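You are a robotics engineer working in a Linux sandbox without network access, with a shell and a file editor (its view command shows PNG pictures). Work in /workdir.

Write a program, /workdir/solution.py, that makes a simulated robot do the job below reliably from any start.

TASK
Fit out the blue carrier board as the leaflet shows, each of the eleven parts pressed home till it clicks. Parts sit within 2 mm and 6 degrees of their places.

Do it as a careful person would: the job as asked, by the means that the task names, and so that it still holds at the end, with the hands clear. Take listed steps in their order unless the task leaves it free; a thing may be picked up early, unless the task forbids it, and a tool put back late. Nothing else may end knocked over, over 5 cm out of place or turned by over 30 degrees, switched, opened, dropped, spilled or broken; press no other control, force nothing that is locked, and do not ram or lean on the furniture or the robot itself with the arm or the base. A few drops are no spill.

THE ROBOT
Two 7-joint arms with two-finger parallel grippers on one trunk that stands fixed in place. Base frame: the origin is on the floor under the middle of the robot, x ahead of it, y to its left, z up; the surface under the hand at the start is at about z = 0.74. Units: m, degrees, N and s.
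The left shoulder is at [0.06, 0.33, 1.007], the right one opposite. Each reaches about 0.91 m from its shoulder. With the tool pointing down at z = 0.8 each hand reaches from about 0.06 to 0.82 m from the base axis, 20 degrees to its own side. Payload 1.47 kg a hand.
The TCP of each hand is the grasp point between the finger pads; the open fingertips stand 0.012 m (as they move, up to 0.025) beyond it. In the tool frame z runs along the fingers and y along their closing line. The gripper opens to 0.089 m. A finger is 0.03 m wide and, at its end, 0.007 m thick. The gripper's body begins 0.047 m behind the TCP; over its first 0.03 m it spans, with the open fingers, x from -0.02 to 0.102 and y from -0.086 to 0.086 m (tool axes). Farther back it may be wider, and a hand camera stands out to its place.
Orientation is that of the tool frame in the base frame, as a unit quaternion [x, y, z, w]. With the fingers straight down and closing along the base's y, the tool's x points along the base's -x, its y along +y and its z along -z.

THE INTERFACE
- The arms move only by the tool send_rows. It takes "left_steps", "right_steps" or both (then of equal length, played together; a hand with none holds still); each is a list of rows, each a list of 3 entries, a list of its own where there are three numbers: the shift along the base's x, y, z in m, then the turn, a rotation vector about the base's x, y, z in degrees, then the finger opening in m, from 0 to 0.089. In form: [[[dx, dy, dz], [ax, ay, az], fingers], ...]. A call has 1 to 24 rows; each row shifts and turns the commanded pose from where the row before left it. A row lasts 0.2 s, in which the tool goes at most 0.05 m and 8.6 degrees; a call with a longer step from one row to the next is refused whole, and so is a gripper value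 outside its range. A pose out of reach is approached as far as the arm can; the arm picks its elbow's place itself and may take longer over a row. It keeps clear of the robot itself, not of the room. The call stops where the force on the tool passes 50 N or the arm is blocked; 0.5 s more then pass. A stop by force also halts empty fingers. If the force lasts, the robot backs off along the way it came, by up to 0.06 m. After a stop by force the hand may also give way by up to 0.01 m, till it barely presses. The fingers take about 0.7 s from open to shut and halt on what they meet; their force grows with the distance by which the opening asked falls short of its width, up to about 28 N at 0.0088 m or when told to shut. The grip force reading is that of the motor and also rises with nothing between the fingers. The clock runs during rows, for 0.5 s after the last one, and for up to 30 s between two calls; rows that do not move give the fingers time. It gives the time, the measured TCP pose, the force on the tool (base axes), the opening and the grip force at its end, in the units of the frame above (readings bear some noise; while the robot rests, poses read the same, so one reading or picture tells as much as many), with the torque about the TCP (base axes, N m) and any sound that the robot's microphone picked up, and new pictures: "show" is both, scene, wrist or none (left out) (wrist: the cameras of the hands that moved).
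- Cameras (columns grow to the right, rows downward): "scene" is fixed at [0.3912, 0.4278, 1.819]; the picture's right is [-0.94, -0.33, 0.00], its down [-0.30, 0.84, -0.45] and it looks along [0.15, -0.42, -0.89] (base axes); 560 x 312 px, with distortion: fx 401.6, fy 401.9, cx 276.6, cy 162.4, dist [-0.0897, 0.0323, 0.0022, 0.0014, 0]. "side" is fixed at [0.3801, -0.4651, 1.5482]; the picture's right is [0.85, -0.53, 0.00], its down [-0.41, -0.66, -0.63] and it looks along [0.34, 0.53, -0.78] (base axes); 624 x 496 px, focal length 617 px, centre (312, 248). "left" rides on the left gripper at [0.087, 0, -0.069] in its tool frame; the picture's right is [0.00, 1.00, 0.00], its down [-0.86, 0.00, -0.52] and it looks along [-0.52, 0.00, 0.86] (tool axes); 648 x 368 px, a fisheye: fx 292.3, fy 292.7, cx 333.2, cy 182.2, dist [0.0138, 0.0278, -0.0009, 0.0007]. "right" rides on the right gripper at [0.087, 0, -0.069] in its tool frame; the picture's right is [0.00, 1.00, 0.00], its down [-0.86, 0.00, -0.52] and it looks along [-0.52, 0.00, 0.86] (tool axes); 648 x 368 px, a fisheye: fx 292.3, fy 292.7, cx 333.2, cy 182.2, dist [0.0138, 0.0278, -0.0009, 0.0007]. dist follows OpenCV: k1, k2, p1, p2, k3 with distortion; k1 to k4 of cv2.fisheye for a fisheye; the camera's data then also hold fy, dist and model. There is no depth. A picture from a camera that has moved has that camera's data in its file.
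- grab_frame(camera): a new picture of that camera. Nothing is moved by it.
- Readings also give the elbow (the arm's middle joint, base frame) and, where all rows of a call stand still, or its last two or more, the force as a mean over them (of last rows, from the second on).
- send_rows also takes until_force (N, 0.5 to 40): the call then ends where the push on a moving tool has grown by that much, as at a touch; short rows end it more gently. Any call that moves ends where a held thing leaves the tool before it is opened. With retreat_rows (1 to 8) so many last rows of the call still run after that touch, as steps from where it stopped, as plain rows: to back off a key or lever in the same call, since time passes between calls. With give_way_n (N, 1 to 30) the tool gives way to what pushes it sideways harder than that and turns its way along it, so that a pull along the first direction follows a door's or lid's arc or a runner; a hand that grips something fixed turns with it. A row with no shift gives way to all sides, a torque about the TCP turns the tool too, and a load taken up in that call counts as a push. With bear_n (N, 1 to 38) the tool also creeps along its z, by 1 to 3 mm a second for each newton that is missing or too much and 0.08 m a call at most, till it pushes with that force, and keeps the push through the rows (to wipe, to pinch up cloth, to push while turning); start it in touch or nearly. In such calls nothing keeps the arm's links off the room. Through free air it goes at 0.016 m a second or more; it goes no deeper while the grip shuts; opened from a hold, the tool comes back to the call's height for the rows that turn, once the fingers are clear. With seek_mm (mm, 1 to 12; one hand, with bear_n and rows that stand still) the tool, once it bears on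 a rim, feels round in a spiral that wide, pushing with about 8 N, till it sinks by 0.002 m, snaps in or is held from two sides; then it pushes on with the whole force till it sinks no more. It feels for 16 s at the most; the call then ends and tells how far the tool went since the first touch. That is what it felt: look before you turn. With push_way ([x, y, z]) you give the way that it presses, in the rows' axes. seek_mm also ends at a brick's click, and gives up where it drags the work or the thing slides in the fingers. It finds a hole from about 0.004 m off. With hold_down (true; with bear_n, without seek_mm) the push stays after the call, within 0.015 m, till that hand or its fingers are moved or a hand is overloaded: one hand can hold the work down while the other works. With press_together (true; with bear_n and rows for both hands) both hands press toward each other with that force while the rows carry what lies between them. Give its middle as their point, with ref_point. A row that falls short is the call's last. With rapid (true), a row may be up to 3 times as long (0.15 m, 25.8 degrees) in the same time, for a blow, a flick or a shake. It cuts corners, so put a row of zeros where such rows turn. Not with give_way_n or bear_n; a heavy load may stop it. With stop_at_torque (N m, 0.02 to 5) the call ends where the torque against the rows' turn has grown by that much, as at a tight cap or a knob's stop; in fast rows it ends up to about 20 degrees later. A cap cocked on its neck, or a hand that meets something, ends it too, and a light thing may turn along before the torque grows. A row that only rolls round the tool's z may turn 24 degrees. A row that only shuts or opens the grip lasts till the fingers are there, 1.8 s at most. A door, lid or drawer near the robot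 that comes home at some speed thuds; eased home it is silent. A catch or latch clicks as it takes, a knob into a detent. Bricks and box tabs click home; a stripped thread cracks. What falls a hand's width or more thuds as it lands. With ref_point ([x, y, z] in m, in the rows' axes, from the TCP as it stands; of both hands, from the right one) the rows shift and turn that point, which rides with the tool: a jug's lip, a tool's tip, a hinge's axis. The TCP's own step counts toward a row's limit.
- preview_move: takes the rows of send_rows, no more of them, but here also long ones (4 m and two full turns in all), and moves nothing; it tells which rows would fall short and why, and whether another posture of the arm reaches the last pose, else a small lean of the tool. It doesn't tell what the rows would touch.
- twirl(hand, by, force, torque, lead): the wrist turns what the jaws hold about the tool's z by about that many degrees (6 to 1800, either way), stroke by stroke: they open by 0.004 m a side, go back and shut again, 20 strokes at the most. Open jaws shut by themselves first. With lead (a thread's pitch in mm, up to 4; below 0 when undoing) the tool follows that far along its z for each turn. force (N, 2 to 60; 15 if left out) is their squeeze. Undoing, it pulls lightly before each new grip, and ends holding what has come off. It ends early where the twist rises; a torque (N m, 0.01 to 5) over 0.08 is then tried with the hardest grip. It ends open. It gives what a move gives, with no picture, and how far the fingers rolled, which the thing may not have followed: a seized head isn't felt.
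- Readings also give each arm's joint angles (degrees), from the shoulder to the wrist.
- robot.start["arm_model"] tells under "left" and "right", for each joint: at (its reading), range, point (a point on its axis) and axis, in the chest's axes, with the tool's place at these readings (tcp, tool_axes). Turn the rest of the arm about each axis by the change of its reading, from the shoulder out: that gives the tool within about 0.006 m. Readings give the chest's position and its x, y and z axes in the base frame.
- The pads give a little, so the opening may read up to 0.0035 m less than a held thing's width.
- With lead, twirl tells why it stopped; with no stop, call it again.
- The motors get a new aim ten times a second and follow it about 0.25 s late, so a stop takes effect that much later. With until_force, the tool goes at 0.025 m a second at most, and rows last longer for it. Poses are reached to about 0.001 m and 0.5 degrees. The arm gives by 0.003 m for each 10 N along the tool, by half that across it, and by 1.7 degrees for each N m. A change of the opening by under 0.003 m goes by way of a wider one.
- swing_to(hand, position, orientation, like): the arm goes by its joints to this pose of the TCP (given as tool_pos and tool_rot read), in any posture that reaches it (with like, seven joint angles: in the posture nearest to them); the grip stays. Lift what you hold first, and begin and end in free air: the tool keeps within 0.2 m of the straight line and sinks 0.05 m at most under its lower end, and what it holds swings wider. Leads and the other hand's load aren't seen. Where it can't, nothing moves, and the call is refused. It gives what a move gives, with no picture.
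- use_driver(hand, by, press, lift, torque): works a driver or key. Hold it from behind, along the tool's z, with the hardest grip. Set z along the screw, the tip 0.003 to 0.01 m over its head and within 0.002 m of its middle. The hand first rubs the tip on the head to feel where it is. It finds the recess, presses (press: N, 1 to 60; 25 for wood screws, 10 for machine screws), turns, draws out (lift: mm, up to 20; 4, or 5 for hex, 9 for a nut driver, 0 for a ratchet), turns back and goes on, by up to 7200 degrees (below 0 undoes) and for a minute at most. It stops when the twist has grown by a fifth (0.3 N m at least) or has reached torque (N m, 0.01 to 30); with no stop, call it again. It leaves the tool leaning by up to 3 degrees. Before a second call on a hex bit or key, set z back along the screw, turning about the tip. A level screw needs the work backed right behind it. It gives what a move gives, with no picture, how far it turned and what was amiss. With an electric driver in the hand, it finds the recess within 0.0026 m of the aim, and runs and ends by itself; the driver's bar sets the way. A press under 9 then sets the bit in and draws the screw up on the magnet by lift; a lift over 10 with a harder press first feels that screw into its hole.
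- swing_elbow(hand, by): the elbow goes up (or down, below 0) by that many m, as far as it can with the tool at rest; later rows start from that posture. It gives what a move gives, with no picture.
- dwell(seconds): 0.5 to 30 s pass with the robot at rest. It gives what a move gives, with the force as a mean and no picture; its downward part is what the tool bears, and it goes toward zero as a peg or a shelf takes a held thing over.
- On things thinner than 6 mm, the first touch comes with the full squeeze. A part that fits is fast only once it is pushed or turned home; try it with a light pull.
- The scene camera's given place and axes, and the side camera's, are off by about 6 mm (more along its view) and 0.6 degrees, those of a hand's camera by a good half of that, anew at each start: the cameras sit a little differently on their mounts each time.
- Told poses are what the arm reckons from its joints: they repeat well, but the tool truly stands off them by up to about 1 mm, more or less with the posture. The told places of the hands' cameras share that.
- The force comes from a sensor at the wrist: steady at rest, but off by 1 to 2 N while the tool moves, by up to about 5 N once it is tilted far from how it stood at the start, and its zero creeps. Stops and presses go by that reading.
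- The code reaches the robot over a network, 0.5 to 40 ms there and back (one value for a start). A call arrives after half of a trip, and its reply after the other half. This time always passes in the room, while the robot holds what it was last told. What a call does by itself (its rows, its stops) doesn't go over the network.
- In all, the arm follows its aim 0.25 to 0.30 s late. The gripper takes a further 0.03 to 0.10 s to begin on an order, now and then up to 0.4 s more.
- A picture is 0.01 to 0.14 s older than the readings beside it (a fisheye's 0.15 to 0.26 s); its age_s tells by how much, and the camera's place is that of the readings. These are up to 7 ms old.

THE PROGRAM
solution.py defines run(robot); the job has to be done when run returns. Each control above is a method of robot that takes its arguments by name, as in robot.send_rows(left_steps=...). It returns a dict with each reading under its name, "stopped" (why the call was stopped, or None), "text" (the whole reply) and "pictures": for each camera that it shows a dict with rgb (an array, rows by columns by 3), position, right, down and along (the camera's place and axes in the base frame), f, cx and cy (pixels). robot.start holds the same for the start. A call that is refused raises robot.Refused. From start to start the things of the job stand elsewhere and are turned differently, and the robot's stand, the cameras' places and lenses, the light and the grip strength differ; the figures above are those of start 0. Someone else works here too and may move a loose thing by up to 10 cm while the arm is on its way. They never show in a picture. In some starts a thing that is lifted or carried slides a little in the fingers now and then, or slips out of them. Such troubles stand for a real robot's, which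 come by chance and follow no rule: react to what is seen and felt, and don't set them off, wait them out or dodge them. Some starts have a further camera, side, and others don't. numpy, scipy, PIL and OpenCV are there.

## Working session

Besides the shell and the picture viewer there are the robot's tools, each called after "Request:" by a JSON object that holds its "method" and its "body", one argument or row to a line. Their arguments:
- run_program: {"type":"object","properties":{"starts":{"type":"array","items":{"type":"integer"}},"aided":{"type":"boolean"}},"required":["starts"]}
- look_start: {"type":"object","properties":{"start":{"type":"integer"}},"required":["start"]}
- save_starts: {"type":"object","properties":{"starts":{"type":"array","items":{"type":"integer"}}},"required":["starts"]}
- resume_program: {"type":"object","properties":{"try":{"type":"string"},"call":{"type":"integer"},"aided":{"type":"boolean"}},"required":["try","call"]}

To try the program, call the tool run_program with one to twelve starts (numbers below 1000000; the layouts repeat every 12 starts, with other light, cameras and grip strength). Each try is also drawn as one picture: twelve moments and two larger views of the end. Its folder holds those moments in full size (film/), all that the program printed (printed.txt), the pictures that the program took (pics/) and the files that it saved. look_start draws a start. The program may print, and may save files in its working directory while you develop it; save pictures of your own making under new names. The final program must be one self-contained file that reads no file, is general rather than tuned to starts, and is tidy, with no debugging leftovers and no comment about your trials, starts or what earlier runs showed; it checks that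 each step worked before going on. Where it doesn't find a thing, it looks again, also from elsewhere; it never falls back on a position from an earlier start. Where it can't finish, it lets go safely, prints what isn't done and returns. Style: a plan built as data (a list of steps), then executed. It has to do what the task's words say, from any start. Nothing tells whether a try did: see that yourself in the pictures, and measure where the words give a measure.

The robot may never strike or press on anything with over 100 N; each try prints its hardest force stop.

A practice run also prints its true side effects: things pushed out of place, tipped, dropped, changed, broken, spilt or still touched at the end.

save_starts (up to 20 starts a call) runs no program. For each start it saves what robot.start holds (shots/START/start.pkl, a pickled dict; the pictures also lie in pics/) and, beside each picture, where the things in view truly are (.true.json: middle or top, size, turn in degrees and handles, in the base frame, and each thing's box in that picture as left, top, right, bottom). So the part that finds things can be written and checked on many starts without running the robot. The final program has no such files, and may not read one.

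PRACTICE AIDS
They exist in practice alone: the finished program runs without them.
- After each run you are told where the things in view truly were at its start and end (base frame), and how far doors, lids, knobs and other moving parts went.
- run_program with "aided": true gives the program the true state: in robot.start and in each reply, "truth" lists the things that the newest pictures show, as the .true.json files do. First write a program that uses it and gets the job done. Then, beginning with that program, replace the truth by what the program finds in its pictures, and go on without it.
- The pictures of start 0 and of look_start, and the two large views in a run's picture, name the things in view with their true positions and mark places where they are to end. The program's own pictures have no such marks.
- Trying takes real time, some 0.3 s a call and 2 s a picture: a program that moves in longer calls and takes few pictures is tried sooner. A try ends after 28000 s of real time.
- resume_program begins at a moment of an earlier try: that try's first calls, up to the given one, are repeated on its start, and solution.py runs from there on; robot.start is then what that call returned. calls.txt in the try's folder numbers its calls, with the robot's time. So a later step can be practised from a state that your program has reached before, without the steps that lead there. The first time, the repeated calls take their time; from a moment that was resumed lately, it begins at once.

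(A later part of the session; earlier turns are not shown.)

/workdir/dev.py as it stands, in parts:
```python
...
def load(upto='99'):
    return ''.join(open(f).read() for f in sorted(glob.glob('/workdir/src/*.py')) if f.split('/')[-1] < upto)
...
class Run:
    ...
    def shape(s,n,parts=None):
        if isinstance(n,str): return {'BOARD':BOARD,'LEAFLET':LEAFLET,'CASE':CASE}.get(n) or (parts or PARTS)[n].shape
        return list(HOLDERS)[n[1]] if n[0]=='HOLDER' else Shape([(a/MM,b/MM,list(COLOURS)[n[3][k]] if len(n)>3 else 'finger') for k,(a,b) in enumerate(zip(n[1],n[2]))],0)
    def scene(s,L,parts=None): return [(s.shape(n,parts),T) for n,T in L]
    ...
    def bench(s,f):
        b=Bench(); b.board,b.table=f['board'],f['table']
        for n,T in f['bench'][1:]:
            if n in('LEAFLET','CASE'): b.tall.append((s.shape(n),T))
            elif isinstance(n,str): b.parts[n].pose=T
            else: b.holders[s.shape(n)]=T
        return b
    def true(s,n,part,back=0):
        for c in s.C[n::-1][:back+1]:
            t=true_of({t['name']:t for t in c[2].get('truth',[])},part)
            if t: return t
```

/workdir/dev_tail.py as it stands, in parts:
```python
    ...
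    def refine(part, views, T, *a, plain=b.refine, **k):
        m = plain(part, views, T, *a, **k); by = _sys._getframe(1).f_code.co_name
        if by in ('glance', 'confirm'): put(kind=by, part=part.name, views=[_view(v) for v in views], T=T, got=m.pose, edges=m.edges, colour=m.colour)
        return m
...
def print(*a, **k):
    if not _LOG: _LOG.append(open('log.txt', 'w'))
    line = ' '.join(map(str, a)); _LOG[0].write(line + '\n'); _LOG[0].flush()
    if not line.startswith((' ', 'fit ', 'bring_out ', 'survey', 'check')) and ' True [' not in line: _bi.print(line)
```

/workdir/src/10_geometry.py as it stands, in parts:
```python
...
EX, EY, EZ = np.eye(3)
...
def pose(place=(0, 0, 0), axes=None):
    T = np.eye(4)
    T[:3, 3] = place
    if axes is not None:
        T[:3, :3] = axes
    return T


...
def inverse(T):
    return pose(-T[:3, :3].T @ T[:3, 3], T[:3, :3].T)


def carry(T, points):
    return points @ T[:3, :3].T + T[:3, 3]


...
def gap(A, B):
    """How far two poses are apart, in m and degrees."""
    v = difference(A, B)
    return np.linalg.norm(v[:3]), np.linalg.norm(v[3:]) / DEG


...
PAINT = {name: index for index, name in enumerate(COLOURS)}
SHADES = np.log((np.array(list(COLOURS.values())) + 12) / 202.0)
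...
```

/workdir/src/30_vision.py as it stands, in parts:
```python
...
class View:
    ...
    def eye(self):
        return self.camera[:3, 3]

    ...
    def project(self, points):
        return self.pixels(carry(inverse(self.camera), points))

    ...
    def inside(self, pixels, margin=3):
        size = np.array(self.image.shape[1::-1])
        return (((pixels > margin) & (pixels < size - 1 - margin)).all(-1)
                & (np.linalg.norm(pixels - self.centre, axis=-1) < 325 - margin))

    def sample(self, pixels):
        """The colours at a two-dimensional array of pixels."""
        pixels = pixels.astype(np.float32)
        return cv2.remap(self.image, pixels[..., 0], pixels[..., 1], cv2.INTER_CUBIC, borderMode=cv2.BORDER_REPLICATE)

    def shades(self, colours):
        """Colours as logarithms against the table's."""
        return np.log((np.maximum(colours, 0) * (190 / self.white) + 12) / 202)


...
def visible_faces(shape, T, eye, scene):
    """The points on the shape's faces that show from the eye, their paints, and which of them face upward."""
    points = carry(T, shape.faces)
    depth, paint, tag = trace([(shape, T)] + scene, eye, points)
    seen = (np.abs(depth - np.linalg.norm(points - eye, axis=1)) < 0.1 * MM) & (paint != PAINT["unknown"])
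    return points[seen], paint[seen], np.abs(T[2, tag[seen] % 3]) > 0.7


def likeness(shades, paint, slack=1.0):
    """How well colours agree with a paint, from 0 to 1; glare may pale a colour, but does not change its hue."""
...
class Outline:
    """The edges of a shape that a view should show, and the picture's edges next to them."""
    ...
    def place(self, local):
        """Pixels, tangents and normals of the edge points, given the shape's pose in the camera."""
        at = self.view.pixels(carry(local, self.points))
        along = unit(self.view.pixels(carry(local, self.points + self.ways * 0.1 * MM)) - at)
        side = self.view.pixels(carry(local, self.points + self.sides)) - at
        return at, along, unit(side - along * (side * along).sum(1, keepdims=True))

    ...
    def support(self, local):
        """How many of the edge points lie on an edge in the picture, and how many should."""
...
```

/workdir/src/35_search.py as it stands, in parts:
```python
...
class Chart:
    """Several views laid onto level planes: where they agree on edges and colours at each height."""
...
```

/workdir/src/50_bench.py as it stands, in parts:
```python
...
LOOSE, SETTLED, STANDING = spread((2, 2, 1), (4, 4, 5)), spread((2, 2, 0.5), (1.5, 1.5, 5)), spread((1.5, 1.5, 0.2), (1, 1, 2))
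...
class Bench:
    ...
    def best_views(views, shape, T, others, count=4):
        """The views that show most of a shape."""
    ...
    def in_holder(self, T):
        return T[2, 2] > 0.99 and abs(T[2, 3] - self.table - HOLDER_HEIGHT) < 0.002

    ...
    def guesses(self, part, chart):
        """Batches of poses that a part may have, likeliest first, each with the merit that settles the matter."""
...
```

View /workdir/v/a.png

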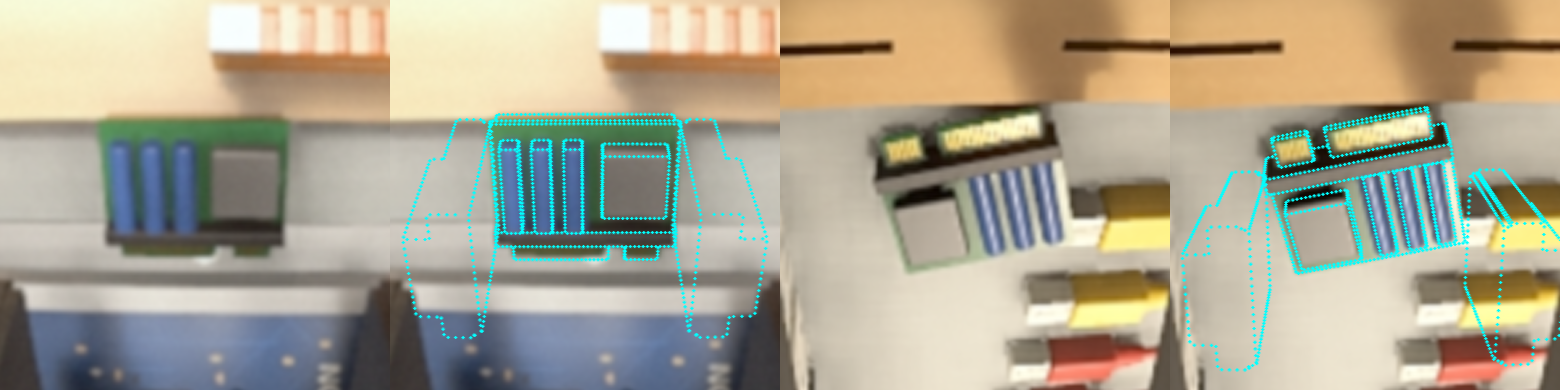

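```bash
cd /workdir; cat > t_feat.py <<'E'
"""labelled candidates with features -> ref/feat_<run>.pkl"""
exec(open('/workdir/dev.py').read())
cv2.setNumThreads(1)
def label(p,T,t):
    if t is None or T is None: return None
    d=np.linalg.norm(carry(T,p.shape.middle)-t['centre']); tilt=np.degrees(np.arccos(T[2,2].clip(-1,1)))
    ax,off=(T[:3,0],90) if abs(T[2,0])<0.8 else (T[:3,1],180)
    dy=(np.degrees(np.arctan2(ax[1],ax[0]))-t['yaw']-off); m=180 if p.reversible else 360; dy=abs((dy+m/2)%m-m/2)
    if d<0.003 and abs(tilt-t.get('tilt',0))<14 and dy<14: return 'true'
    return 'alike' if d<0.015 else 'false'
def features(b,p,views,T):
    others=b.scene(p); vs=b.best_views(views,p.shape,T,others); out=dict(found=0,due=0,pxdue=0,smooth=0,nsm=0,paints={},nv=len(vs))
    for v in vs:
        sc=v.scene+others; ol=Outline(v,p.shape,T,sc); loc=inverse(v.camera)@T; f,d=ol.support(loc); out['found']+=f; out['due']+=d
        pts,paint,up=visible_faces(p.shape,T,v.eye,sc)
        if not len(pts): continue
        px=v.project(pts); ins=v.inside(px)
        w=ins*np.where(up,1.0,min(0.5,0.5*(up.sum()+3)/len(up))); sh=v.shades(v.sample(px[None])[0]); sl=np.where(up,1.,2.)
        lk=np.maximum(likeness(sh,paint,sl),likeness(sh-np.outer(~up,SHADES[PAINT['wood']]),paint,sl))
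        for k in np.unique(paint): out['paints'][k]=out['paints'].get(k,0)+np.array([(w*lk)[paint==k].sum(),w[paint==k].sum()])
        if len(ol.points):
            e=ol.place(loc)[0]; far=ins&(np.linalg.norm(px[:,None]-e,axis=2).min(1)>2.5)
            if far.any():
                q=px[far][None]; g=np.hypot(*[np.linalg.norm(v.shades(v.sample(q+a)[0])-v.shades(v.sample(q-a)[0]),axis=1) for a in np.eye(2)])
                out['smooth']+=np.exp(-(g/0.3)**2).sum(); out['nsm']+=far.sum()
    return out
def turns(p):
    size=np.ptp(p.body.bounds,axis=0); mid=pose(p.body.middle); out=[]
    for R in Rotation.create_group('O').as_matrix().round():
        if np.all(np.abs(np.abs(R)@size/size-1)<0.16): out.append(mid@pose(axes=R)@inverse(mid))
    return out
if __name__=='__main__':
  for run in sys.argv[1:]:
    R=Run(run); rows=[]; seen=set(); t0=time.time()
    for f in R.F:
        if f['kind'] not in('find','glance') or (f['kind'],f['n'],f['part']) in seen or f['got'] is None: continue
        seen.add((f['kind'],f['n'],f['part'])); b=R.bench(f); p=b.parts[f['part']]; t=R.true(f['n'],p.name,70 if f['kind']=='find' else 3)
        if t is None: continue
        views=R.views(f); dev=LOOSE if f['kind']=='find' else SETTLED; C=[]
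        held=b.in_holder(f['got'])
        for T in turns(p):
            if not held or T[2,2]>0: C.append(('turn',b.refine(p,views,f['got']@T,dev)))
        if p.rib: C+=[('rib',b.refine(p,views,f['got']@pose(EX*x),dev)) for x in (-p.rib,p.rib)]
        if f['kind']=='find' and not p.slotted:
            low,size,cell=f['chart']; ch=Chart(views,b.scene(p),low+size*cell/2,size*cell/2,cell)
            for k,(gs,_) in enumerate(b.guesses(p,ch)):
                if k in(0,1,3): C+=[(k,b.refine(p,views,T)) for T in gs]
        for how,m in C:
            if m.merit>0.03: rows.append(dict(features(b,p,views,m.pose),run=run,n=f['n'],kind=f['kind'],part=p.name,how=how,pose=m.pose,edges=m.edges,colour=m.colour,label=label(p,m.pose,t)))
    pickle.dump(rows,open(f'/workdir/ref/feat_{run}.pkl','wb')); print(run,len(rows),round(time.time()-t0),flush=True)
E
export OMP_NUM_THREADS=1 OPENBLAS_NUM_THREADS=1
(python3 t_feat.py 020_start105 020_start101 020_start104 020_start106 019_start97 019_start99 018_start7 018_start14 017_start0 > v/f1.txt 2>&1 &) ; (python3 t_feat.py 020_start108 020_start107 020_start103 020_start110 019_start100 019_start102 018_start11 018_start4 017_start2 > v/f2.txt 2>&1 &); sleep 560; cat v/f1.txt v/f2.txt
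```

```text
020_start105 279 91
020_start101 470 307
020_start104 209 159
020_start108 381 113
020_start107 308 172
020_start103 306 170
```

```bash
cd /workdir && cat > t_ana.py <<'E'
exec(open('/workdir/dev.py').read())
rows=[r for f in sorted(glob.glob('ref/feat_*.pkl')) for r in pickle.load(open(f,'rb'))]
G={}
for r in rows:
    P=np.array(list(r['paints'].values())).reshape(-1,2); w=P[:,1]**0.5
    r['cp']=(w*P[:,0]/(P[:,1]+.5)).sum()/(w.sum()+1e-9); r['sm']=(r['smooth']+2)/(r['nsm']+2); r['merit']=r['edges']**1.3*r['colour']**.7
    G.setdefault((r['run'],r['n'],r['kind'],r['part']),[]).append(r)
def margins(score,lab,kind=None):
    out=[]
    for k,g in G.items():
        if kind and k[2]!=kind: continue
        t=[score(r) for r in g if r['label']=='true']; o=[r for r in g if r['label']==lab]
        if t and o: w=max(o,key=score); out.append((np.log(max(t)/score(w)),k,max([r for r in g if r['label']=='true'],key=score),w))
    return sorted(out,key=lambda e:e[0])
def d(r): return f"e{r['edges']:.2f} c{r['colour']:.2f} cp{r['cp']:.2f} f{r['found']:.0f} sm{r['sm']:.2f}"
def report(name,score,n=0):
    for lab,kind in(('alike','find'),('alike','glance'),('false','find')):
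        m=margins(score,lab,kind); v=np.array([e[0] for e in m]); print(f'{name:22s}',lab,kind,len(v),v[:9].round(2),'med',np.median(v).round(2))
        for e in m[:n]: print('      ',round(e[0],2),*e[1],'|',d(e[2]),'|',d(e[3]),e[3]['how'],np.round(gap(e[2]['pose'],e[3]['pose']),3))
if __name__=='__main__':
    report('merit',lambda r:r['merit'],7)
    for a in (.25,.5,1): report(f'found^{a}',lambda r:r['merit']*r['found']**a)
    report('sm',lambda r:r['merit']*r['sm'])
    report('cp',lambda r:r['edges']**1.3*r['cp']**.7)
    report('cp found.5',lambda r:r['edges']**1.3*r['cp']**.7*r['found']**.5,7)
    print('no true:',[k for k,g in G.items() if not any(r['label']=='true' for r in g)])
E
python3 t_ana.py
```

```text
merit                  alike find 93 [-0.    0.01  0.1   0.12  0.14  0.18  0.18  0.18  0.19] med 0.36
       -0.0 020_start108 644 find relay | e0.46 c0.98 cp0.88 f229 sm0.83 | e0.46 c0.98 cp0.88 f230 sm0.83 turn [  0.   179.98]
       0.01 020_start108 601 find relay | e0.43 c0.79 cp0.74 f339 sm0.93 | e0.42 c0.79 cp0.74 f336 sm0.93 turn [  0.    179.869]
       0.1 020_start101 63 find relay | e0.48 c0.91 cp0.78 f327 sm0.92 | e0.42 c0.99 cp0.94 f197 sm0.84 turn [ 0.02  89.748]
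       0.12 020_start104 61 find relay | e0.48 c0.93 cp0.92 f401 sm0.92 | e0.44 c0.91 cp0.86 f355 sm0.92 turn [  0.    178.902]
       0.14 020_start108 51 find relay | e0.51 c0.96 cp0.95 f280 sm0.89 | e0.46 c0.95 cp0.92 f254 sm0.89 turn [  0.    179.563]
       0.18 020_start108 376 find relay | e0.48 c0.93 cp0.92 f409 sm0.94 | e0.42 c0.93 cp0.89 f359 sm0.92 turn [  0.    179.956]
       0.18 020_start105 58 find relay | e0.54 c0.94 cp0.87 f452 sm0.92 | e0.48 c0.93 cp0.85 f400 sm0.92 0 [  0.    179.256]
merit                  alike glance 76 [-0.61 -0.3  -0.09 -0.09  0.02  0.03  0.08  0.12  0.14] med 0.33
       -0.61 020_start105 194 glance cooler | e0.46 c0.44 cp0.44 f95 sm0.07 | e0.73 c0.45 cp0.45 f26 sm0.07 turn [  0.018 179.424]
       -0.3 020_start108 223 glance cooler | e0.47 c0.09 cp0.09 f93 sm1.00 | e0.55 c0.11 cp0.11 f22 sm0.21 turn [  0.018 179.859]
       -0.09 020_start108 652 glance relay | e0.70 c0.84 cp0.80 f98 sm0.89 | e0.74 c0.86 cp0.83 f85 sm0.74 turn [ 0.018 90.66 ]
       -0.09 020_start108 381 glance relay | e0.69 c0.61 cp0.55 f139 sm0.87 | e0.72 c0.64 cp0.64 f111 sm0.74 turn [  0.025 179.286]
       0.02 020_start108 386 glance relay | e0.35 c0.75 cp0.67 f46 sm0.84 | e0.34 c0.75 cp0.67 f45 sm0.84 turn [  0.    179.487]
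       0.03 020_start108 252 glance cooler | e0.77 c0.88 cp0.89 f278 sm0.88 | e0.84 c0.73 cp0.73 f76 sm0.35 turn [  0.018 179.999]
       0.08 020_start107 394 glance power module | e0.47 c0.59 cp0.60 f283 sm0.77 | e0.43 c0.61 cp0.62 f162 sm0.32 turn [  0.002 178.921]
merit                  false find 48 [0.14 0.15 0.21 0.24 0.26 0.29 0.29 0.34 0.34] med 0.86
       0.14 020_start104 61 find relay | e0.48 c0.93 cp0.92 f401 sm0.92 | e0.54 c0.60 cp0.61 f135 sm0.70 1 [  0.402 169.957]
       0.15 020_start101 143 find power module | e0.48 c0.65 cp0.66 f1093 sm0.84 | e0.36 c0.91 cp0.75 f206 sm0.92 turn [  0.188 164.036]
       0.21 020_start104 61 find blue fuse | e0.67 c0.62 cp0.67 f402 sm0.56 | e0.45 c0.94 cp0.84 f111 sm0.73 3 [  0.379 170.187]
       0.24 020_start108 51 find relay | e0.51 c0.96 cp0.95 f280 sm0.89 | e0.55 c0.60 cp0.61 f121 sm0.80 1 [  0.392 179.422]
       0.26 020_start107 100 find blue fuse | e0.66 c0.70 cp0.69 f426 sm0.39 | e0.50 c0.82 cp0.67 f72 sm0.75 3 [  0.166 104.803]
       0.29 020_start101 295 find power module | e0.58 c0.65 cp0.66 f1303 sm0.87 | e0.39 c0.91 cp0.77 f244 sm0.91 0 [  0.346 175.973]
       0.29 020_start101 332 find blue fuse | e0.65 c0.45 cp0.48 f363 sm0.48 | e0.50 c0.49 cp0.54 f101 sm0.76 3 [ 0.184 95.576]
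found^0.25             alike find 93 [-0.    0.01  0.15  0.17  0.18  0.21  0.21  0.23  0.24] med 0.4
found^0.25             alike glance 76 [-0.29 -0.06 -0.03  0.02  0.03  0.06  0.19  0.2   0.22] med 0.39
found^0.25             false find 48 [0.41 0.45 0.53 0.56 0.56 0.61 0.62 0.65 0.7 ] med 1.14
found^0.5              alike find 93 [-0.    0.02  0.18  0.19  0.21  0.24  0.24  0.26  0.27] med 0.46
found^0.5              alike glance 76 [-0.11 -0.02  0.02  0.03  0.03  0.18  0.25  0.25  0.26] med 0.43
found^0.5              false find 48 [0.66 0.69 0.71 0.78 0.85 0.93 0.96 0.97 0.97] med 1.4
found^1                alike find 93 [-0.    0.02  0.22  0.24  0.27  0.3   0.31  0.32  0.32] med 0.57
found^1                alike glance 76 [-0.37  0.    0.04  0.14  0.14  0.16  0.27  0.27  0.28] med 0.63
found^1                false find 48 [1.   1.08 1.12 1.2  1.23 1.25 1.38 1.44 1.48] med 1.94
sm                     alike find 93 [-0.74 -0.28 -0.    0.01  0.12  0.15  0.16  0.17  0.19] med 0.37
sm                     alike glance 76 [-2.35  0.    0.03  0.07  0.12  0.15  0.26  0.27  0.29] med 0.54
sm                     false find 48 [-0.55 -0.21 -0.16 -0.1  -0.05 -0.03  0.    0.05  0.11] med 0.72
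cp                     alike find 93 [-0.    0.01  0.04  0.14  0.16  0.18  0.18  0.18  0.19] med 0.45
cp                     alike glance 76 [-0.61 -0.3  -0.16 -0.11  0.02  0.03  0.06  0.08  0.1 ] med 0.39
cp                     false find 48 [0.12 0.22 0.27 0.29 0.3  0.34 0.39 0.41 0.46] med 0.92
cp found.5             alike find 93 [-0.    0.01  0.2   0.2   0.21  0.24  0.25  0.27  0.27] med 0.57
       -0.0 020_start108 644 find relay | e0.46 c0.98 cp0.88 f229 sm0.83 | e0.46 c0.98 cp0.88 f230 sm0.83 turn [  0.   179.98]
       0.01 020_start108 601 find relay | e0.43 c0.79 cp0.74 f339 sm0.93 | e0.42 c0.79 cp0.74 f336 sm0.93 turn [  0.    179.869]
       0.2 020_start104 61 find relay | e0.48 c0.93 cp0.91 f410 sm0.92 | e0.43 c0.91 cp0.87 f378 sm0.92 0 [  0.    179.442]
       0.2 020_start108 51 find relay | e0.51 c0.96 cp0.95 f280 sm0.89 | e0.46 c0.95 cp0.92 f254 sm0.89 turn [  0.    179.563]
       0.21 020_start101 63 find relay | e0.48 c0.91 cp0.78 f327 sm0.92 | e0.43 c0.91 cp0.79 f287 sm0.91 turn [  0.    179.721]
       0.24 020_start105 58 find relay | e0.54 c0.94 cp0.88 f464 sm0.93 | e0.48 c0.93 cp0.85 f400 sm0.92 0 [  0.    178.969]
       0.25 020_start108 376 find relay | e0.48 c0.93 cp0.92 f409 sm0.94 | e0.42 c0.93 cp0.89 f359 sm0.92 turn [  0.    179.956]
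cp found.5             alike glance 76 [-0.06 -0.04 -0.03  0.03  0.03  0.2   0.25  0.29  0.32] med 0.51
       -0.06 020_start107 136 glance yellow module | e0.68 c0.46 cp0.43 f173 sm0.78 | e0.58 c0.50 cp0.44 f291 sm0.66 rib [0.007 0.431]
       -0.04 020_start108 381 glance relay | e0.69 c0.61 cp0.55 f139 sm0.87 | e0.72 c0.64 cp0.64 f111 sm0.74 turn [  0.025 179.286]
       -0.03 020_start108 652 glance relay | e0.70 c0.84 cp0.80 f98 sm0.89 | e0.74 c0.86 cp0.83 f85 sm0.74 turn [ 0.018 90.66 ]
       0.03 020_start105 194 glance cooler | e0.46 c0.44 cp0.44 f95 sm0.07 | e0.73 c0.45 cp0.45 f26 sm0.07 turn [  0.018 179.424]
       0.03 020_start108 386 glance relay | e0.35 c0.75 cp0.67 f46 sm0.84 | e0.34 c0.75 cp0.67 f45 sm0.84 turn [  0.    179.487]
       0.2 020_start103 331 glance relay | e0.55 c0.77 cp0.71 f106 sm0.93 | e0.50 c0.80 cp0.80 f79 sm0.78 turn [  0.025 179.139]
       0.25 020_start108 189 glance orange module | e0.60 c0.56 cp0.53 f148 sm0.64 | e0.58 c0.43 cp0.37 f161 sm0.54 turn [  0.    179.938]
cp found.5             false find 48 [0.64 0.68 0.69 0.84 0.91 0.99 1.   1.06 1.08] med 1.46
       0.64 020_start108 51 find relay | e0.51 c0.96 cp0.95 f280 sm0.89 | e0.55 c0.60 cp0.61 f121 sm0.80 1 [  0.392 179.422]
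       0.68 020_start104 61 find relay | e0.48 c0.93 cp0.91 f410 sm0.92 | e0.54 c0.60 cp0.61 f135 sm0.70 1 [  0.402 170.029]
       0.69 020_start108 601 find relay | e0.43 c0.79 cp0.74 f339 sm0.93 | e0.37 c0.56 cp0.54 f190 sm0.58 3 [  0.163 176.475]
       0.84 020_start101 95 find power module | e0.46 c0.47 cp0.47 f1031 sm0.89 | e0.32 c0.50 cp0.47 f529 sm0.61 3 [  0.092 178.489]
       0.91 020_start101 332 find blue fuse | e0.65 c0.45 cp0.48 f363 sm0.48 | e0.50 c0.49 cp0.54 f101 sm0.76 3 [ 0.184 95.576]
       0.99 020_start104 61 find blue fuse | e0.67 c0.62 cp0.67 f402 sm0.56 | e0.45 c0.94 cp0.84 f111 sm0.73 3 [  0.379 170.187]
       1.0 020_start101 63 find red fuse | e0.63 c0.66 cp0.66 f376 sm0.38 | e0.32 c0.86 cp0.83 f220 sm0.36 0 [ 0.542 83.131]
no true: [('020_start101', 159, 'find', 'power module'), ('020_start104', 61, 'find', 'power module'), ('020_start104', 364, 'glance', 'power module')]
```

```bash
cd /workdir && sleep 570; cat v/f1.txt v/f2.txt
```

```text
020_start105 279 91
020_start101 470 307
020_start104 209 159
020_start106 234 160
019_start97 207 137
019_start99 238 106
018_start7 332 129
020_start108 381 113
020_start107 308 172
020_start103 306 170
020_start110 239 172
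019_start100 277 175
019_start102 247 119
018_start11 331 126
```

```bash
cd /workdir && sleep 200; cat v/f1.txt v/f2.txt | wc -l; cat > t_ana2.py <<'E'
exec(open('/workdir/t_ana.py').read().split("if __name__")[0])
def m2(score,sel):
    out=[]
    for k,g in G.items():
        t=[r for r in g if r['label']=='true']; o=[r for r in g if r['label']=='alike' and sel(k,r,t)] if t else []
        if o: w=max(o,key=score); b=max(t,key=score); out.append((np.log(score(b)/score(w)),k,b,w))
    return sorted(out,key=lambda e:e[0])
sels={'rib':lambda k,r,t:gap(r['pose'],t[0]['pose'])[1]<20,'cooler':lambda k,r,t:k[3]=='cooler' and gap(r['pose'],t[0]['pose'])[1]>20,'relay':lambda k,r,t:k[3]=='relay' and gap(r['pose'],t[0]['pose'])[1]>20,'other':lambda k,r,t:k[3] not in('cooler','relay') and gap(r['pose'],t[0]['pose'])[1]>20}
for name,score in [('merit',lambda r:r['merit']),('f.25',lambda r:r['merit']*r['found']**.25),('f.5',lambda r:r['merit']*r['found']**.5),('f1',lambda r:r['merit']*r['found']),('due.5',lambda r:r['merit']*r['due']**.5),
    ('f.5 sm.5',lambda r:r['merit']*(r['found']*r['sm'])**.5),('cp f.5',lambda r:r['edges']**1.3*r['cp']**.7*r['found']**.5),('found c',lambda r:r['found']*r['edges']**.5*r['colour']**.7)]:
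    for s,sel in sels.items():
        m=m2(score,sel); v=np.array([e[0] for e in m]); print(f'{name:9s}{s:7s}',len(v),v[:10].round(2),'med',np.median(v).round(2))
        if name=='f.5':
            for e in m[:5]: print('      ',round(e[0],2),*e[1],'|',d(e[2]),'|',d(e[3]),e[3]['how'],np.round(gap(e[2]['pose'],e[3]['pose']),3))
print('no true:',[k for k,g in G.items() if not any(r['label']=='true' for r in g)])
E
python3 t_ana2.py
```

```text
18
merit    rib     180 [-0.51  0.15  0.15  0.17  0.17  0.2   0.21  0.22  0.22  0.23] med 0.48
merit    cooler  38 [-0.61 -0.35 -0.3  -0.01 -0.    0.03  0.03  0.03  0.03  0.08] med 0.24
merit    relay   47 [-0.31 -0.09 -0.09 -0.04 -0.    0.01  0.02  0.02  0.03  0.08] med 0.16
merit    other   344 [-0.62 -0.45  0.    0.08  0.09  0.15  0.15  0.16  0.2   0.2 ] med 0.41
f.25     rib     180 [-0.61  0.02  0.16  0.17  0.21  0.21  0.23  0.24  0.24  0.25] med 0.55
f.25     cooler  38 [-0.29  0.06  0.11  0.17  0.18  0.19  0.22  0.24  0.29  0.31] med 0.36
f.25     relay   47 [-0.37 -0.06 -0.03 -0.    0.01  0.01  0.03  0.08  0.08  0.09] med 0.2
f.25     other   344 [-0.73 -0.58  0.16  0.16  0.19  0.2   0.22  0.23  0.24  0.26] med 0.48
f.5      rib     180 [-0.71 -0.11  0.05  0.16  0.2   0.25  0.25  0.26  0.26  0.26] med 0.62
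       -0.71 019_start102 63 find relay | e0.34 c0.92 cp0.87 f282 sm0.91 | e0.50 c0.93 cp0.89 f420 sm0.95 turn [ 0.002 12.842]
       -0.11 020_start107 136 glance yellow module | e0.68 c0.46 cp0.43 f173 sm0.78 | e0.58 c0.50 cp0.44 f291 sm0.66 rib [0.007 0.431]
       0.05 019_start102 167 glance orange module | e0.63 c0.73 cp0.76 f193 sm0.76 | e0.52 c0.60 cp0.55 f360 sm0.69 rib [0.006 0.925]
       0.16 019_start99 135 glance yellow module | e0.65 c0.43 cp0.43 f150 sm0.66 | e0.59 c0.41 cp0.38 f151 sm0.60 rib [0.007 1.155]
       0.2 019_start100 59 find power module | e0.52 c0.75 cp0.65 f953 sm0.95 | e0.46 c0.75 cp0.65 f854 sm0.94 1 [ 0.002 15.439]
f.5      cooler  38 [0.03 0.1  0.27 0.29 0.31 0.31 0.33 0.36 0.37 0.38] med 0.47
       0.03 020_start105 194 glance cooler | e0.46 c0.44 cp0.44 f95 sm0.07 | e0.73 c0.45 cp0.45 f26 sm0.07 turn [  0.018 179.424]
       0.1 018_start14 200 glance cooler | e0.56 c0.73 cp0.73 f340 sm0.10 | e0.55 c0.62 cp0.62 f350 sm0.01 rib [0.004 3.389]
       0.27 020_start104 61 find cooler | e0.63 c0.69 cp0.69 f1154 sm0.10 | e0.57 c0.63 cp0.63 f1009 sm0.11 rib [  0.003 179.467]
       0.29 020_start110 195 glance cooler | e0.42 c0.60 cp0.60 f231 sm0.04 | e0.42 c0.49 cp0.49 f177 sm0.14 rib [  0.004 178.951]
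       0.31 019_start100 59 find cooler | e0.58 c0.62 cp0.62 f1330 sm0.88 | e0.57 c0.61 cp0.61 f766 sm0.25 turn [  0.017 179.492]
f.5      relay   47 [-0.43 -0.02 -0.    0.02  0.02  0.03  0.05  0.1   0.11  0.13] med 0.24
       -0.43 019_start102 63 find relay | e0.34 c0.92 cp0.87 f282 sm0.91 | e0.43 c0.92 cp0.87 f362 sm0.93 turn [  0.003 168.108]
       -0.02 020_start108 652 glance relay | e0.70 c0.84 cp0.80 f98 sm0.89 | e0.74 c0.86 cp0.83 f85 sm0.74 turn [ 0.018 90.66 ]
       -0.0 020_start108 644 find relay | e0.46 c0.98 cp0.88 f229 sm0.83 | e0.46 c0.98 cp0.88 f230 sm0.83 turn [  0.   179.98]
       0.02 020_start108 601 find relay | e0.43 c0.79 cp0.74 f339 sm0.93 | e0.42 c0.79 cp0.74 f336 sm0.93 turn [  0.    179.869]
       0.02 020_start108 381 glance relay | e0.69 c0.61 cp0.55 f139 sm0.87 | e0.72 c0.64 cp0.64 f111 sm0.74 turn [  0.025 179.286]
f.5      other   344 [-0.84 -0.71  0.16  0.18  0.19  0.2   0.25  0.25  0.26  0.28] med 0.53
       -0.84 019_start97 353 glance power module | e0.51 c0.16 cp0.19 f208 sm0.44 | e0.53 c0.37 cp0.36 f323 sm0.62 turn [  0.002 179.642]
       -0.71 019_start97 58 find power module | e0.44 c0.44 cp0.49 f752 sm0.38 | e0.50 c0.66 cp0.67 f1262 sm0.86 turn [  0.001 176.424]
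       0.16 019_start97 95 glance yellow module | e0.66 c0.45 cp0.42 f314 sm0.75 | e0.62 c0.40 cp0.33 f313 sm0.67 turn [  0.    179.992]
       0.18 020_start108 189 glance orange module | e0.60 c0.56 cp0.53 f148 sm0.64 | e0.58 c0.43 cp0.37 f161 sm0.54 turn [  0.    179.938]
       0.19 019_start97 64 glance red module | e0.71 c0.70 cp0.65 f335 sm0.66 | e0.68 c0.57 cp0.48 f345 sm0.58 turn [  0.    179.955]
f1       rib     180 [-0.9  -0.37 -0.26  0.16  0.26  0.28  0.29  0.29  0.3   0.33] med 0.76
f1       cooler  38 [0.09 0.34 0.38 0.4  0.4  0.42 0.45 0.46 0.47 0.49] med 0.63
f1       relay   47 [-0.56 -0.    0.    0.02  0.04  0.12  0.12  0.14  0.15  0.22] med 0.31
f1       other   344 [-1.06 -0.97  0.03  0.14  0.16  0.16  0.17  0.27  0.27  0.27] med 0.65
due.5    rib     180 [-0.49 -0.11  0.05  0.14  0.16  0.18  0.21  0.21  0.22  0.22] med 0.47
due.5    cooler  38 [-0.03  0.11  0.14  0.22  0.23  0.24  0.25  0.26  0.27  0.28] med 0.38
due.5    relay   47 [-0.29 -0.    0.    0.01  0.02  0.07  0.08  0.09  0.1   0.13] med 0.18
due.5    other   344 [-0.82 -0.64  0.09  0.11  0.15  0.16  0.16  0.2   0.22  0.22] med 0.42
f.5 sm.5 rib     180 [-0.73 -0.03  0.1   0.2   0.21  0.32  0.34  0.35  0.35  0.36] med 0.66
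f.5 sm.5 cooler  38 [-0.56 -0.29 -0.17  0.09  0.37  0.42  0.42  0.43  0.45  0.47] med 0.72
f.5 sm.5 relay   47 [-0.44 -0.    0.    0.02  0.03  0.1   0.1   0.12  0.14  0.18] med 0.25
f.5 sm.5 other   344 [-1.12 -1.01  0.21  0.24  0.25  0.25  0.26  0.26  0.27  0.29] med 0.55
cp f.5   rib     180 [-0.71 -0.06  0.14  0.21  0.23  0.29  0.3   0.31  0.34  0.35] med 0.68
cp f.5   cooler  38 [0.03 0.1  0.27 0.29 0.31 0.31 0.33 0.36 0.37 0.38] med 0.47
cp f.5   relay   47 [-0.43 -0.04 -0.03 -0.    0.01  0.01  0.03  0.1   0.12  0.13] med 0.24
cp f.5   other   344 [-0.71 -0.65  0.23  0.24  0.25  0.25  0.29  0.32  0.35  0.35] med 0.59
found c  rib     180 [-0.6  -0.5  -0.4   0.08  0.16  0.19  0.2   0.22  0.22  0.23] med 0.53
found c  cooler  38 [0.09 0.25 0.27 0.27 0.28 0.32 0.32 0.32 0.33 0.34] med 0.44
found c  relay   47 [-0.37 -0.    0.    0.01  0.03  0.06  0.08  0.12  0.14  0.15] med 0.22
found c  other   344 [-1.04 -0.86 -0.1   0.05  0.08  0.12  0.12  0.14  0.14  0.19] med 0.49
no true: [('017_start2', 327, 'find', 'relay'), ('018_start14', 329, 'find', 'relay'), ('018_start14', 334, 'glance', 'relay'), ('018_start4', 63, 'find', 'red module'), ('018_start4', 63, 'find', 'yellow module'), ('018_start4', 63, 'find', 'orange module'), ('018_start4', 185, 'find', 'red module'), ('018_start4', 205, 'find', 'red module'), ('018_start4', 257, 'find', 'red module'), ('018_start4', 275, 'find', 'red module'), ('018_start4', 297, 'find', 'red module'), ('018_start4', 405, 'find', 'yellow module'), ('018_start4', 411, 'glance', 'yellow module'), ('020_start101', 159, 'find', 'power module'), ('020_start104', 61, 'find', 'power module'), ('020_start104', 364, 'glance', 'power module')]
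```

```bash
cd /workdir && cat > t_ana3.py <<'E'
exec(open('/workdir/t_ana.py').read().split("if __name__")[0])
for name,score in [('merit',lambda r:r['merit']),('ev',lambda r:r['merit']*(r['found']/len(PARTS[r['part']].shape.edges))**.5),('ev cp',lambda r:r['edges']**1.3*r['cp']**.7*(r['found']/len(PARTS[r['part']].shape.edges))**.5),('ev rad',lambda r:r['merit']*(r['found']/PARTS[r['part']].shape.radius/30000)**.5)]:
    print(name)
    for nm in PARTS:
        gs=[g for k,g in G.items() if k[3]==nm and k[2]=='find']
        t=np.sort([max(score(r) for r in g if r['label']=='true') for g in gs if any(r['label']=='true' for r in g)])
        f=np.sort([max([score(r) for r in g if r['label']=='false'],default=0) for g in gs])[::-1]
        print(f'  {nm:14s}{len(PARTS[nm].shape.edges):5d}',t[:6].round(2),np.median(t).round(2),' false',f[:6].round(2))
E
python3 t_ana3.py
```

```text
merit
  red module     1368 [0.46 0.46 0.47 0.48 0.49 0.49] 0.54  false [0.2  0.16 0.15 0.15 0.13 0.11]
  yellow module  1368 [0.31 0.31 0.36 0.37 0.39 0.4 ] 0.41  false [0.17 0.06 0.   0.   0.   0.  ]
  green module   1368 [0.35 0.38 0.4  0.4  0.41 0.42] 0.43  false [0 0 0 0 0 0]
  orange module  1368 [0.44 0.45 0.46 0.47 0.47 0.5 ] 0.52  false [0.15 0.   0.   0.   0.   0.  ]
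  cooler         1908 [0.32 0.35 0.41 0.42 0.42 0.42] 0.47  false [0.18 0.12 0.11 0.11 0.11 0.11]
  radio           292 [0.29 0.29 0.3  0.3  0.32 0.32] 0.34  false [0 0 0 0 0 0]
  clock           956 [0.22 0.23 0.24 0.25 0.25 0.25] 0.27  false [0 0 0 0 0 0]
  relay           372 [0.23 0.28 0.32 0.33 0.35 0.36] 0.37  false [0.32 0.32 0.32 0.31 0.28 0.28]
  power module   1488 [0.19 0.22 0.27 0.28 0.29 0.3 ] 0.36  false [0.28 0.24 0.23 0.21 0.21 0.17]
  blue fuse       360 [0.33 0.37 0.39 0.4  0.4  0.41] 0.47  false [0.35 0.35 0.34 0.34 0.34 0.32]
  red fuse        360 [0.35 0.38 0.4  0.41 0.42 0.42] 0.49  false [0.32 0.31 0.28 0.26 0.26 0.2 ]
ev
  red module     1368 [0.34 0.38 0.39 0.4  0.4  0.41] 0.47  false [0.11 0.1  0.09 0.07 0.07 0.06]
  yellow module  1368 [0.24 0.25 0.3  0.3  0.3  0.31] 0.33  false [0.1  0.01 0.   0.   0.   0.  ]
  green module   1368 [0.26 0.3  0.31 0.32 0.33 0.34] 0.37  false [0 0 0 0 0 0]
  orange module  1368 [0.32 0.35 0.35 0.37 0.39 0.39] 0.43  false [0.09 0.   0.   0.   0.   0.  ]
  cooler         1908 [0.28 0.29 0.33 0.34 0.35 0.35] 0.38  false [0.12 0.07 0.06 0.06 0.06 0.06]
  radio           292 [0.25 0.26 0.27 0.27 0.29 0.3 ] 0.32  false [0 0 0 0 0 0]
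  clock           956 [0.15 0.15 0.15 0.16 0.16 0.17] 0.19  false [0 0 0 0 0 0]
  relay           372 [0.2  0.27 0.28 0.32 0.32 0.34] 0.38  false [0.25 0.21 0.2  0.2  0.2  0.19]
  power module   1488 [0.14 0.18 0.24 0.24 0.27 0.28] 0.33  false [0.11 0.11 0.1  0.09 0.09 0.09]
  blue fuse       360 [0.33 0.37 0.41 0.41 0.42 0.43] 0.49  false [0.21 0.19 0.18 0.18 0.18 0.18]
  red fuse        360 [0.35 0.37 0.39 0.41 0.42 0.44] 0.53  false [0.26 0.23 0.2  0.2  0.2  0.16]
ev cp
  red module     1368 [0.34 0.38 0.39 0.4  0.4  0.41] 0.47  false [0.09 0.09 0.07 0.07 0.06 0.06]
  yellow module  1368 [0.26 0.27 0.31 0.31 0.31 0.32] 0.33  false [0.1  0.01 0.   0.   0.   0.  ]
  green module   1368 [0.27 0.31 0.31 0.32 0.34 0.34] 0.38  false [0 0 0 0 0 0]
  orange module  1368 [0.31 0.35 0.35 0.36 0.39 0.39] 0.43  false [0.08 0.   0.   0.   0.   0.  ]
  cooler         1908 [0.28 0.29 0.33 0.34 0.35 0.35] 0.38  false [0.12 0.07 0.06 0.06 0.06 0.06]
  radio           292 [0.25 0.26 0.27 0.27 0.29 0.3 ] 0.32  false [0 0 0 0 0 0]
  clock           956 [0.14 0.15 0.15 0.15 0.16 0.17] 0.19  false [0 0 0 0 0 0]
  relay           372 [0.19 0.26 0.26 0.3  0.31 0.31] 0.36  false [0.24 0.2  0.2  0.19 0.19 0.19]
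  power module   1488 [0.15 0.18 0.24 0.25 0.25 0.27] 0.32  false [0.1  0.1  0.09 0.09 0.09 0.09]
  blue fuse       360 [0.35 0.35 0.39 0.39 0.4  0.41] 0.49  false [0.18 0.17 0.16 0.16 0.16 0.16]
  red fuse        360 [0.35 0.38 0.4  0.42 0.43 0.45] 0.53  false [0.26 0.22 0.2  0.2  0.19 0.15]
ev rad
  red module     1368 [0.36 0.4  0.41 0.42 0.43 0.43] 0.49  false [0.12 0.11 0.09 0.08 0.07 0.07]
  yellow module  1368 [0.25 0.27 0.31 0.32 0.32 0.33] 0.35  false [0.11 0.01 0.   0.   0.   0.  ]
  green module   1368 [0.28 0.32 0.33 0.34 0.35 0.36] 0.39  false [0 0 0 0 0 0]
  orange module  1368 [0.34 0.37 0.38 0.39 0.41 0.41] 0.46  false [0.09 0.   0.   0.   0.   0.  ]
  cooler         1908 [0.46 0.48 0.54 0.57 0.58 0.59] 0.62  false [0.21 0.11 0.1  0.1  0.09 0.09]
  radio           292 [0.17 0.18 0.18 0.18 0.2  0.2 ] 0.22  false [0 0 0 0 0 0]
  clock           956 [0.18 0.18 0.18 0.19 0.2  0.2 ] 0.23  false [0 0 0 0 0 0]
  relay           372 [0.15 0.2  0.22 0.24 0.24 0.26] 0.29  false [0.19 0.16 0.15 0.15 0.15 0.15]
  power module   1488 [0.18 0.24 0.32 0.32 0.36 0.37] 0.43  false [0.15 0.14 0.13 0.12 0.12 0.12]
  blue fuse       360 [0.3  0.34 0.37 0.37 0.38 0.39] 0.44  false [0.19 0.17 0.17 0.16 0.16 0.16]
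  red fuse        360 [0.31 0.34 0.35 0.37 0.38 0.4 ] 0.48  false [0.23 0.21 0.18 0.18 0.18 0.14]
```

```bash
cd /workdir && for d in runs/01[6-9]* runs/020*; do f=$d/log.txt; [ -f $f ] || f=$d/printed.txt; echo "$d: $(grep -h '^the ' $f | sort | uniq -c | sed 's/  */ /g' | tr '\n' ';' | cut -c1-330)"; done; grep -h 'heard' runs/01[6-9]*/printed.txt runs/020*/log.txt | grep -v "snap'\]" | cut -c1-150 | head -20
```

```text
runs/016_start0:  1 the fingers did not close on the power module; 7 the fingers did not get down to the relay; 1 the relay is not where it was;
runs/016_start5:  1 the blue fuse slipped in the fingers; 1 the clock slipped in the fingers; 1 the cooler is not where it was; 1 the fingers did not close on the red fuse; 2 the left arm finds no way to [0.4 0.02 0.9 ];
runs/017_start0:  1 the fingers did not get down to the relay;
runs/017_start2:  2 the blue fuse does not go home; 3 the blue fuse is not where it was; 1 the left arm was stopped: stopped in row 1 (left hand): the held thing left the tool; the commanded pose is now the measured one; 1 the relay slipped in the fingers;
runs/018_start11:  1 the fingers did not close on the blue fuse; 1 the fingers did not get down to the power module; 1 the power module slipped in the fingers;
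runs/018_start14:  1 the fingers did not close on the relay;
runs/018_start4:  1 the red fuse slipped in the fingers; 1 the red module is not to be seen;
runs/018_start7:  1 the blue fuse is not where it was; 1 the fingers did not close on the red fuse;
runs/019_start100: 
runs/019_start102: 
runs/019_start97: 
runs/019_start99: 
runs/020_start101:  1 the fingers did not get down to the power module;
runs/020_start103: 
runs/020_start104: 
runs/020_start105: 
runs/020_start106: 
runs/020_start107:  1 the fingers did not get down to the power module; 1 the power module slipped in the fingers;
runs/020_start108:  1 the cooler is not where it was; 1 the relay does not go home;
runs/020_start110: 
   #702 send_rows: heard: pop
```

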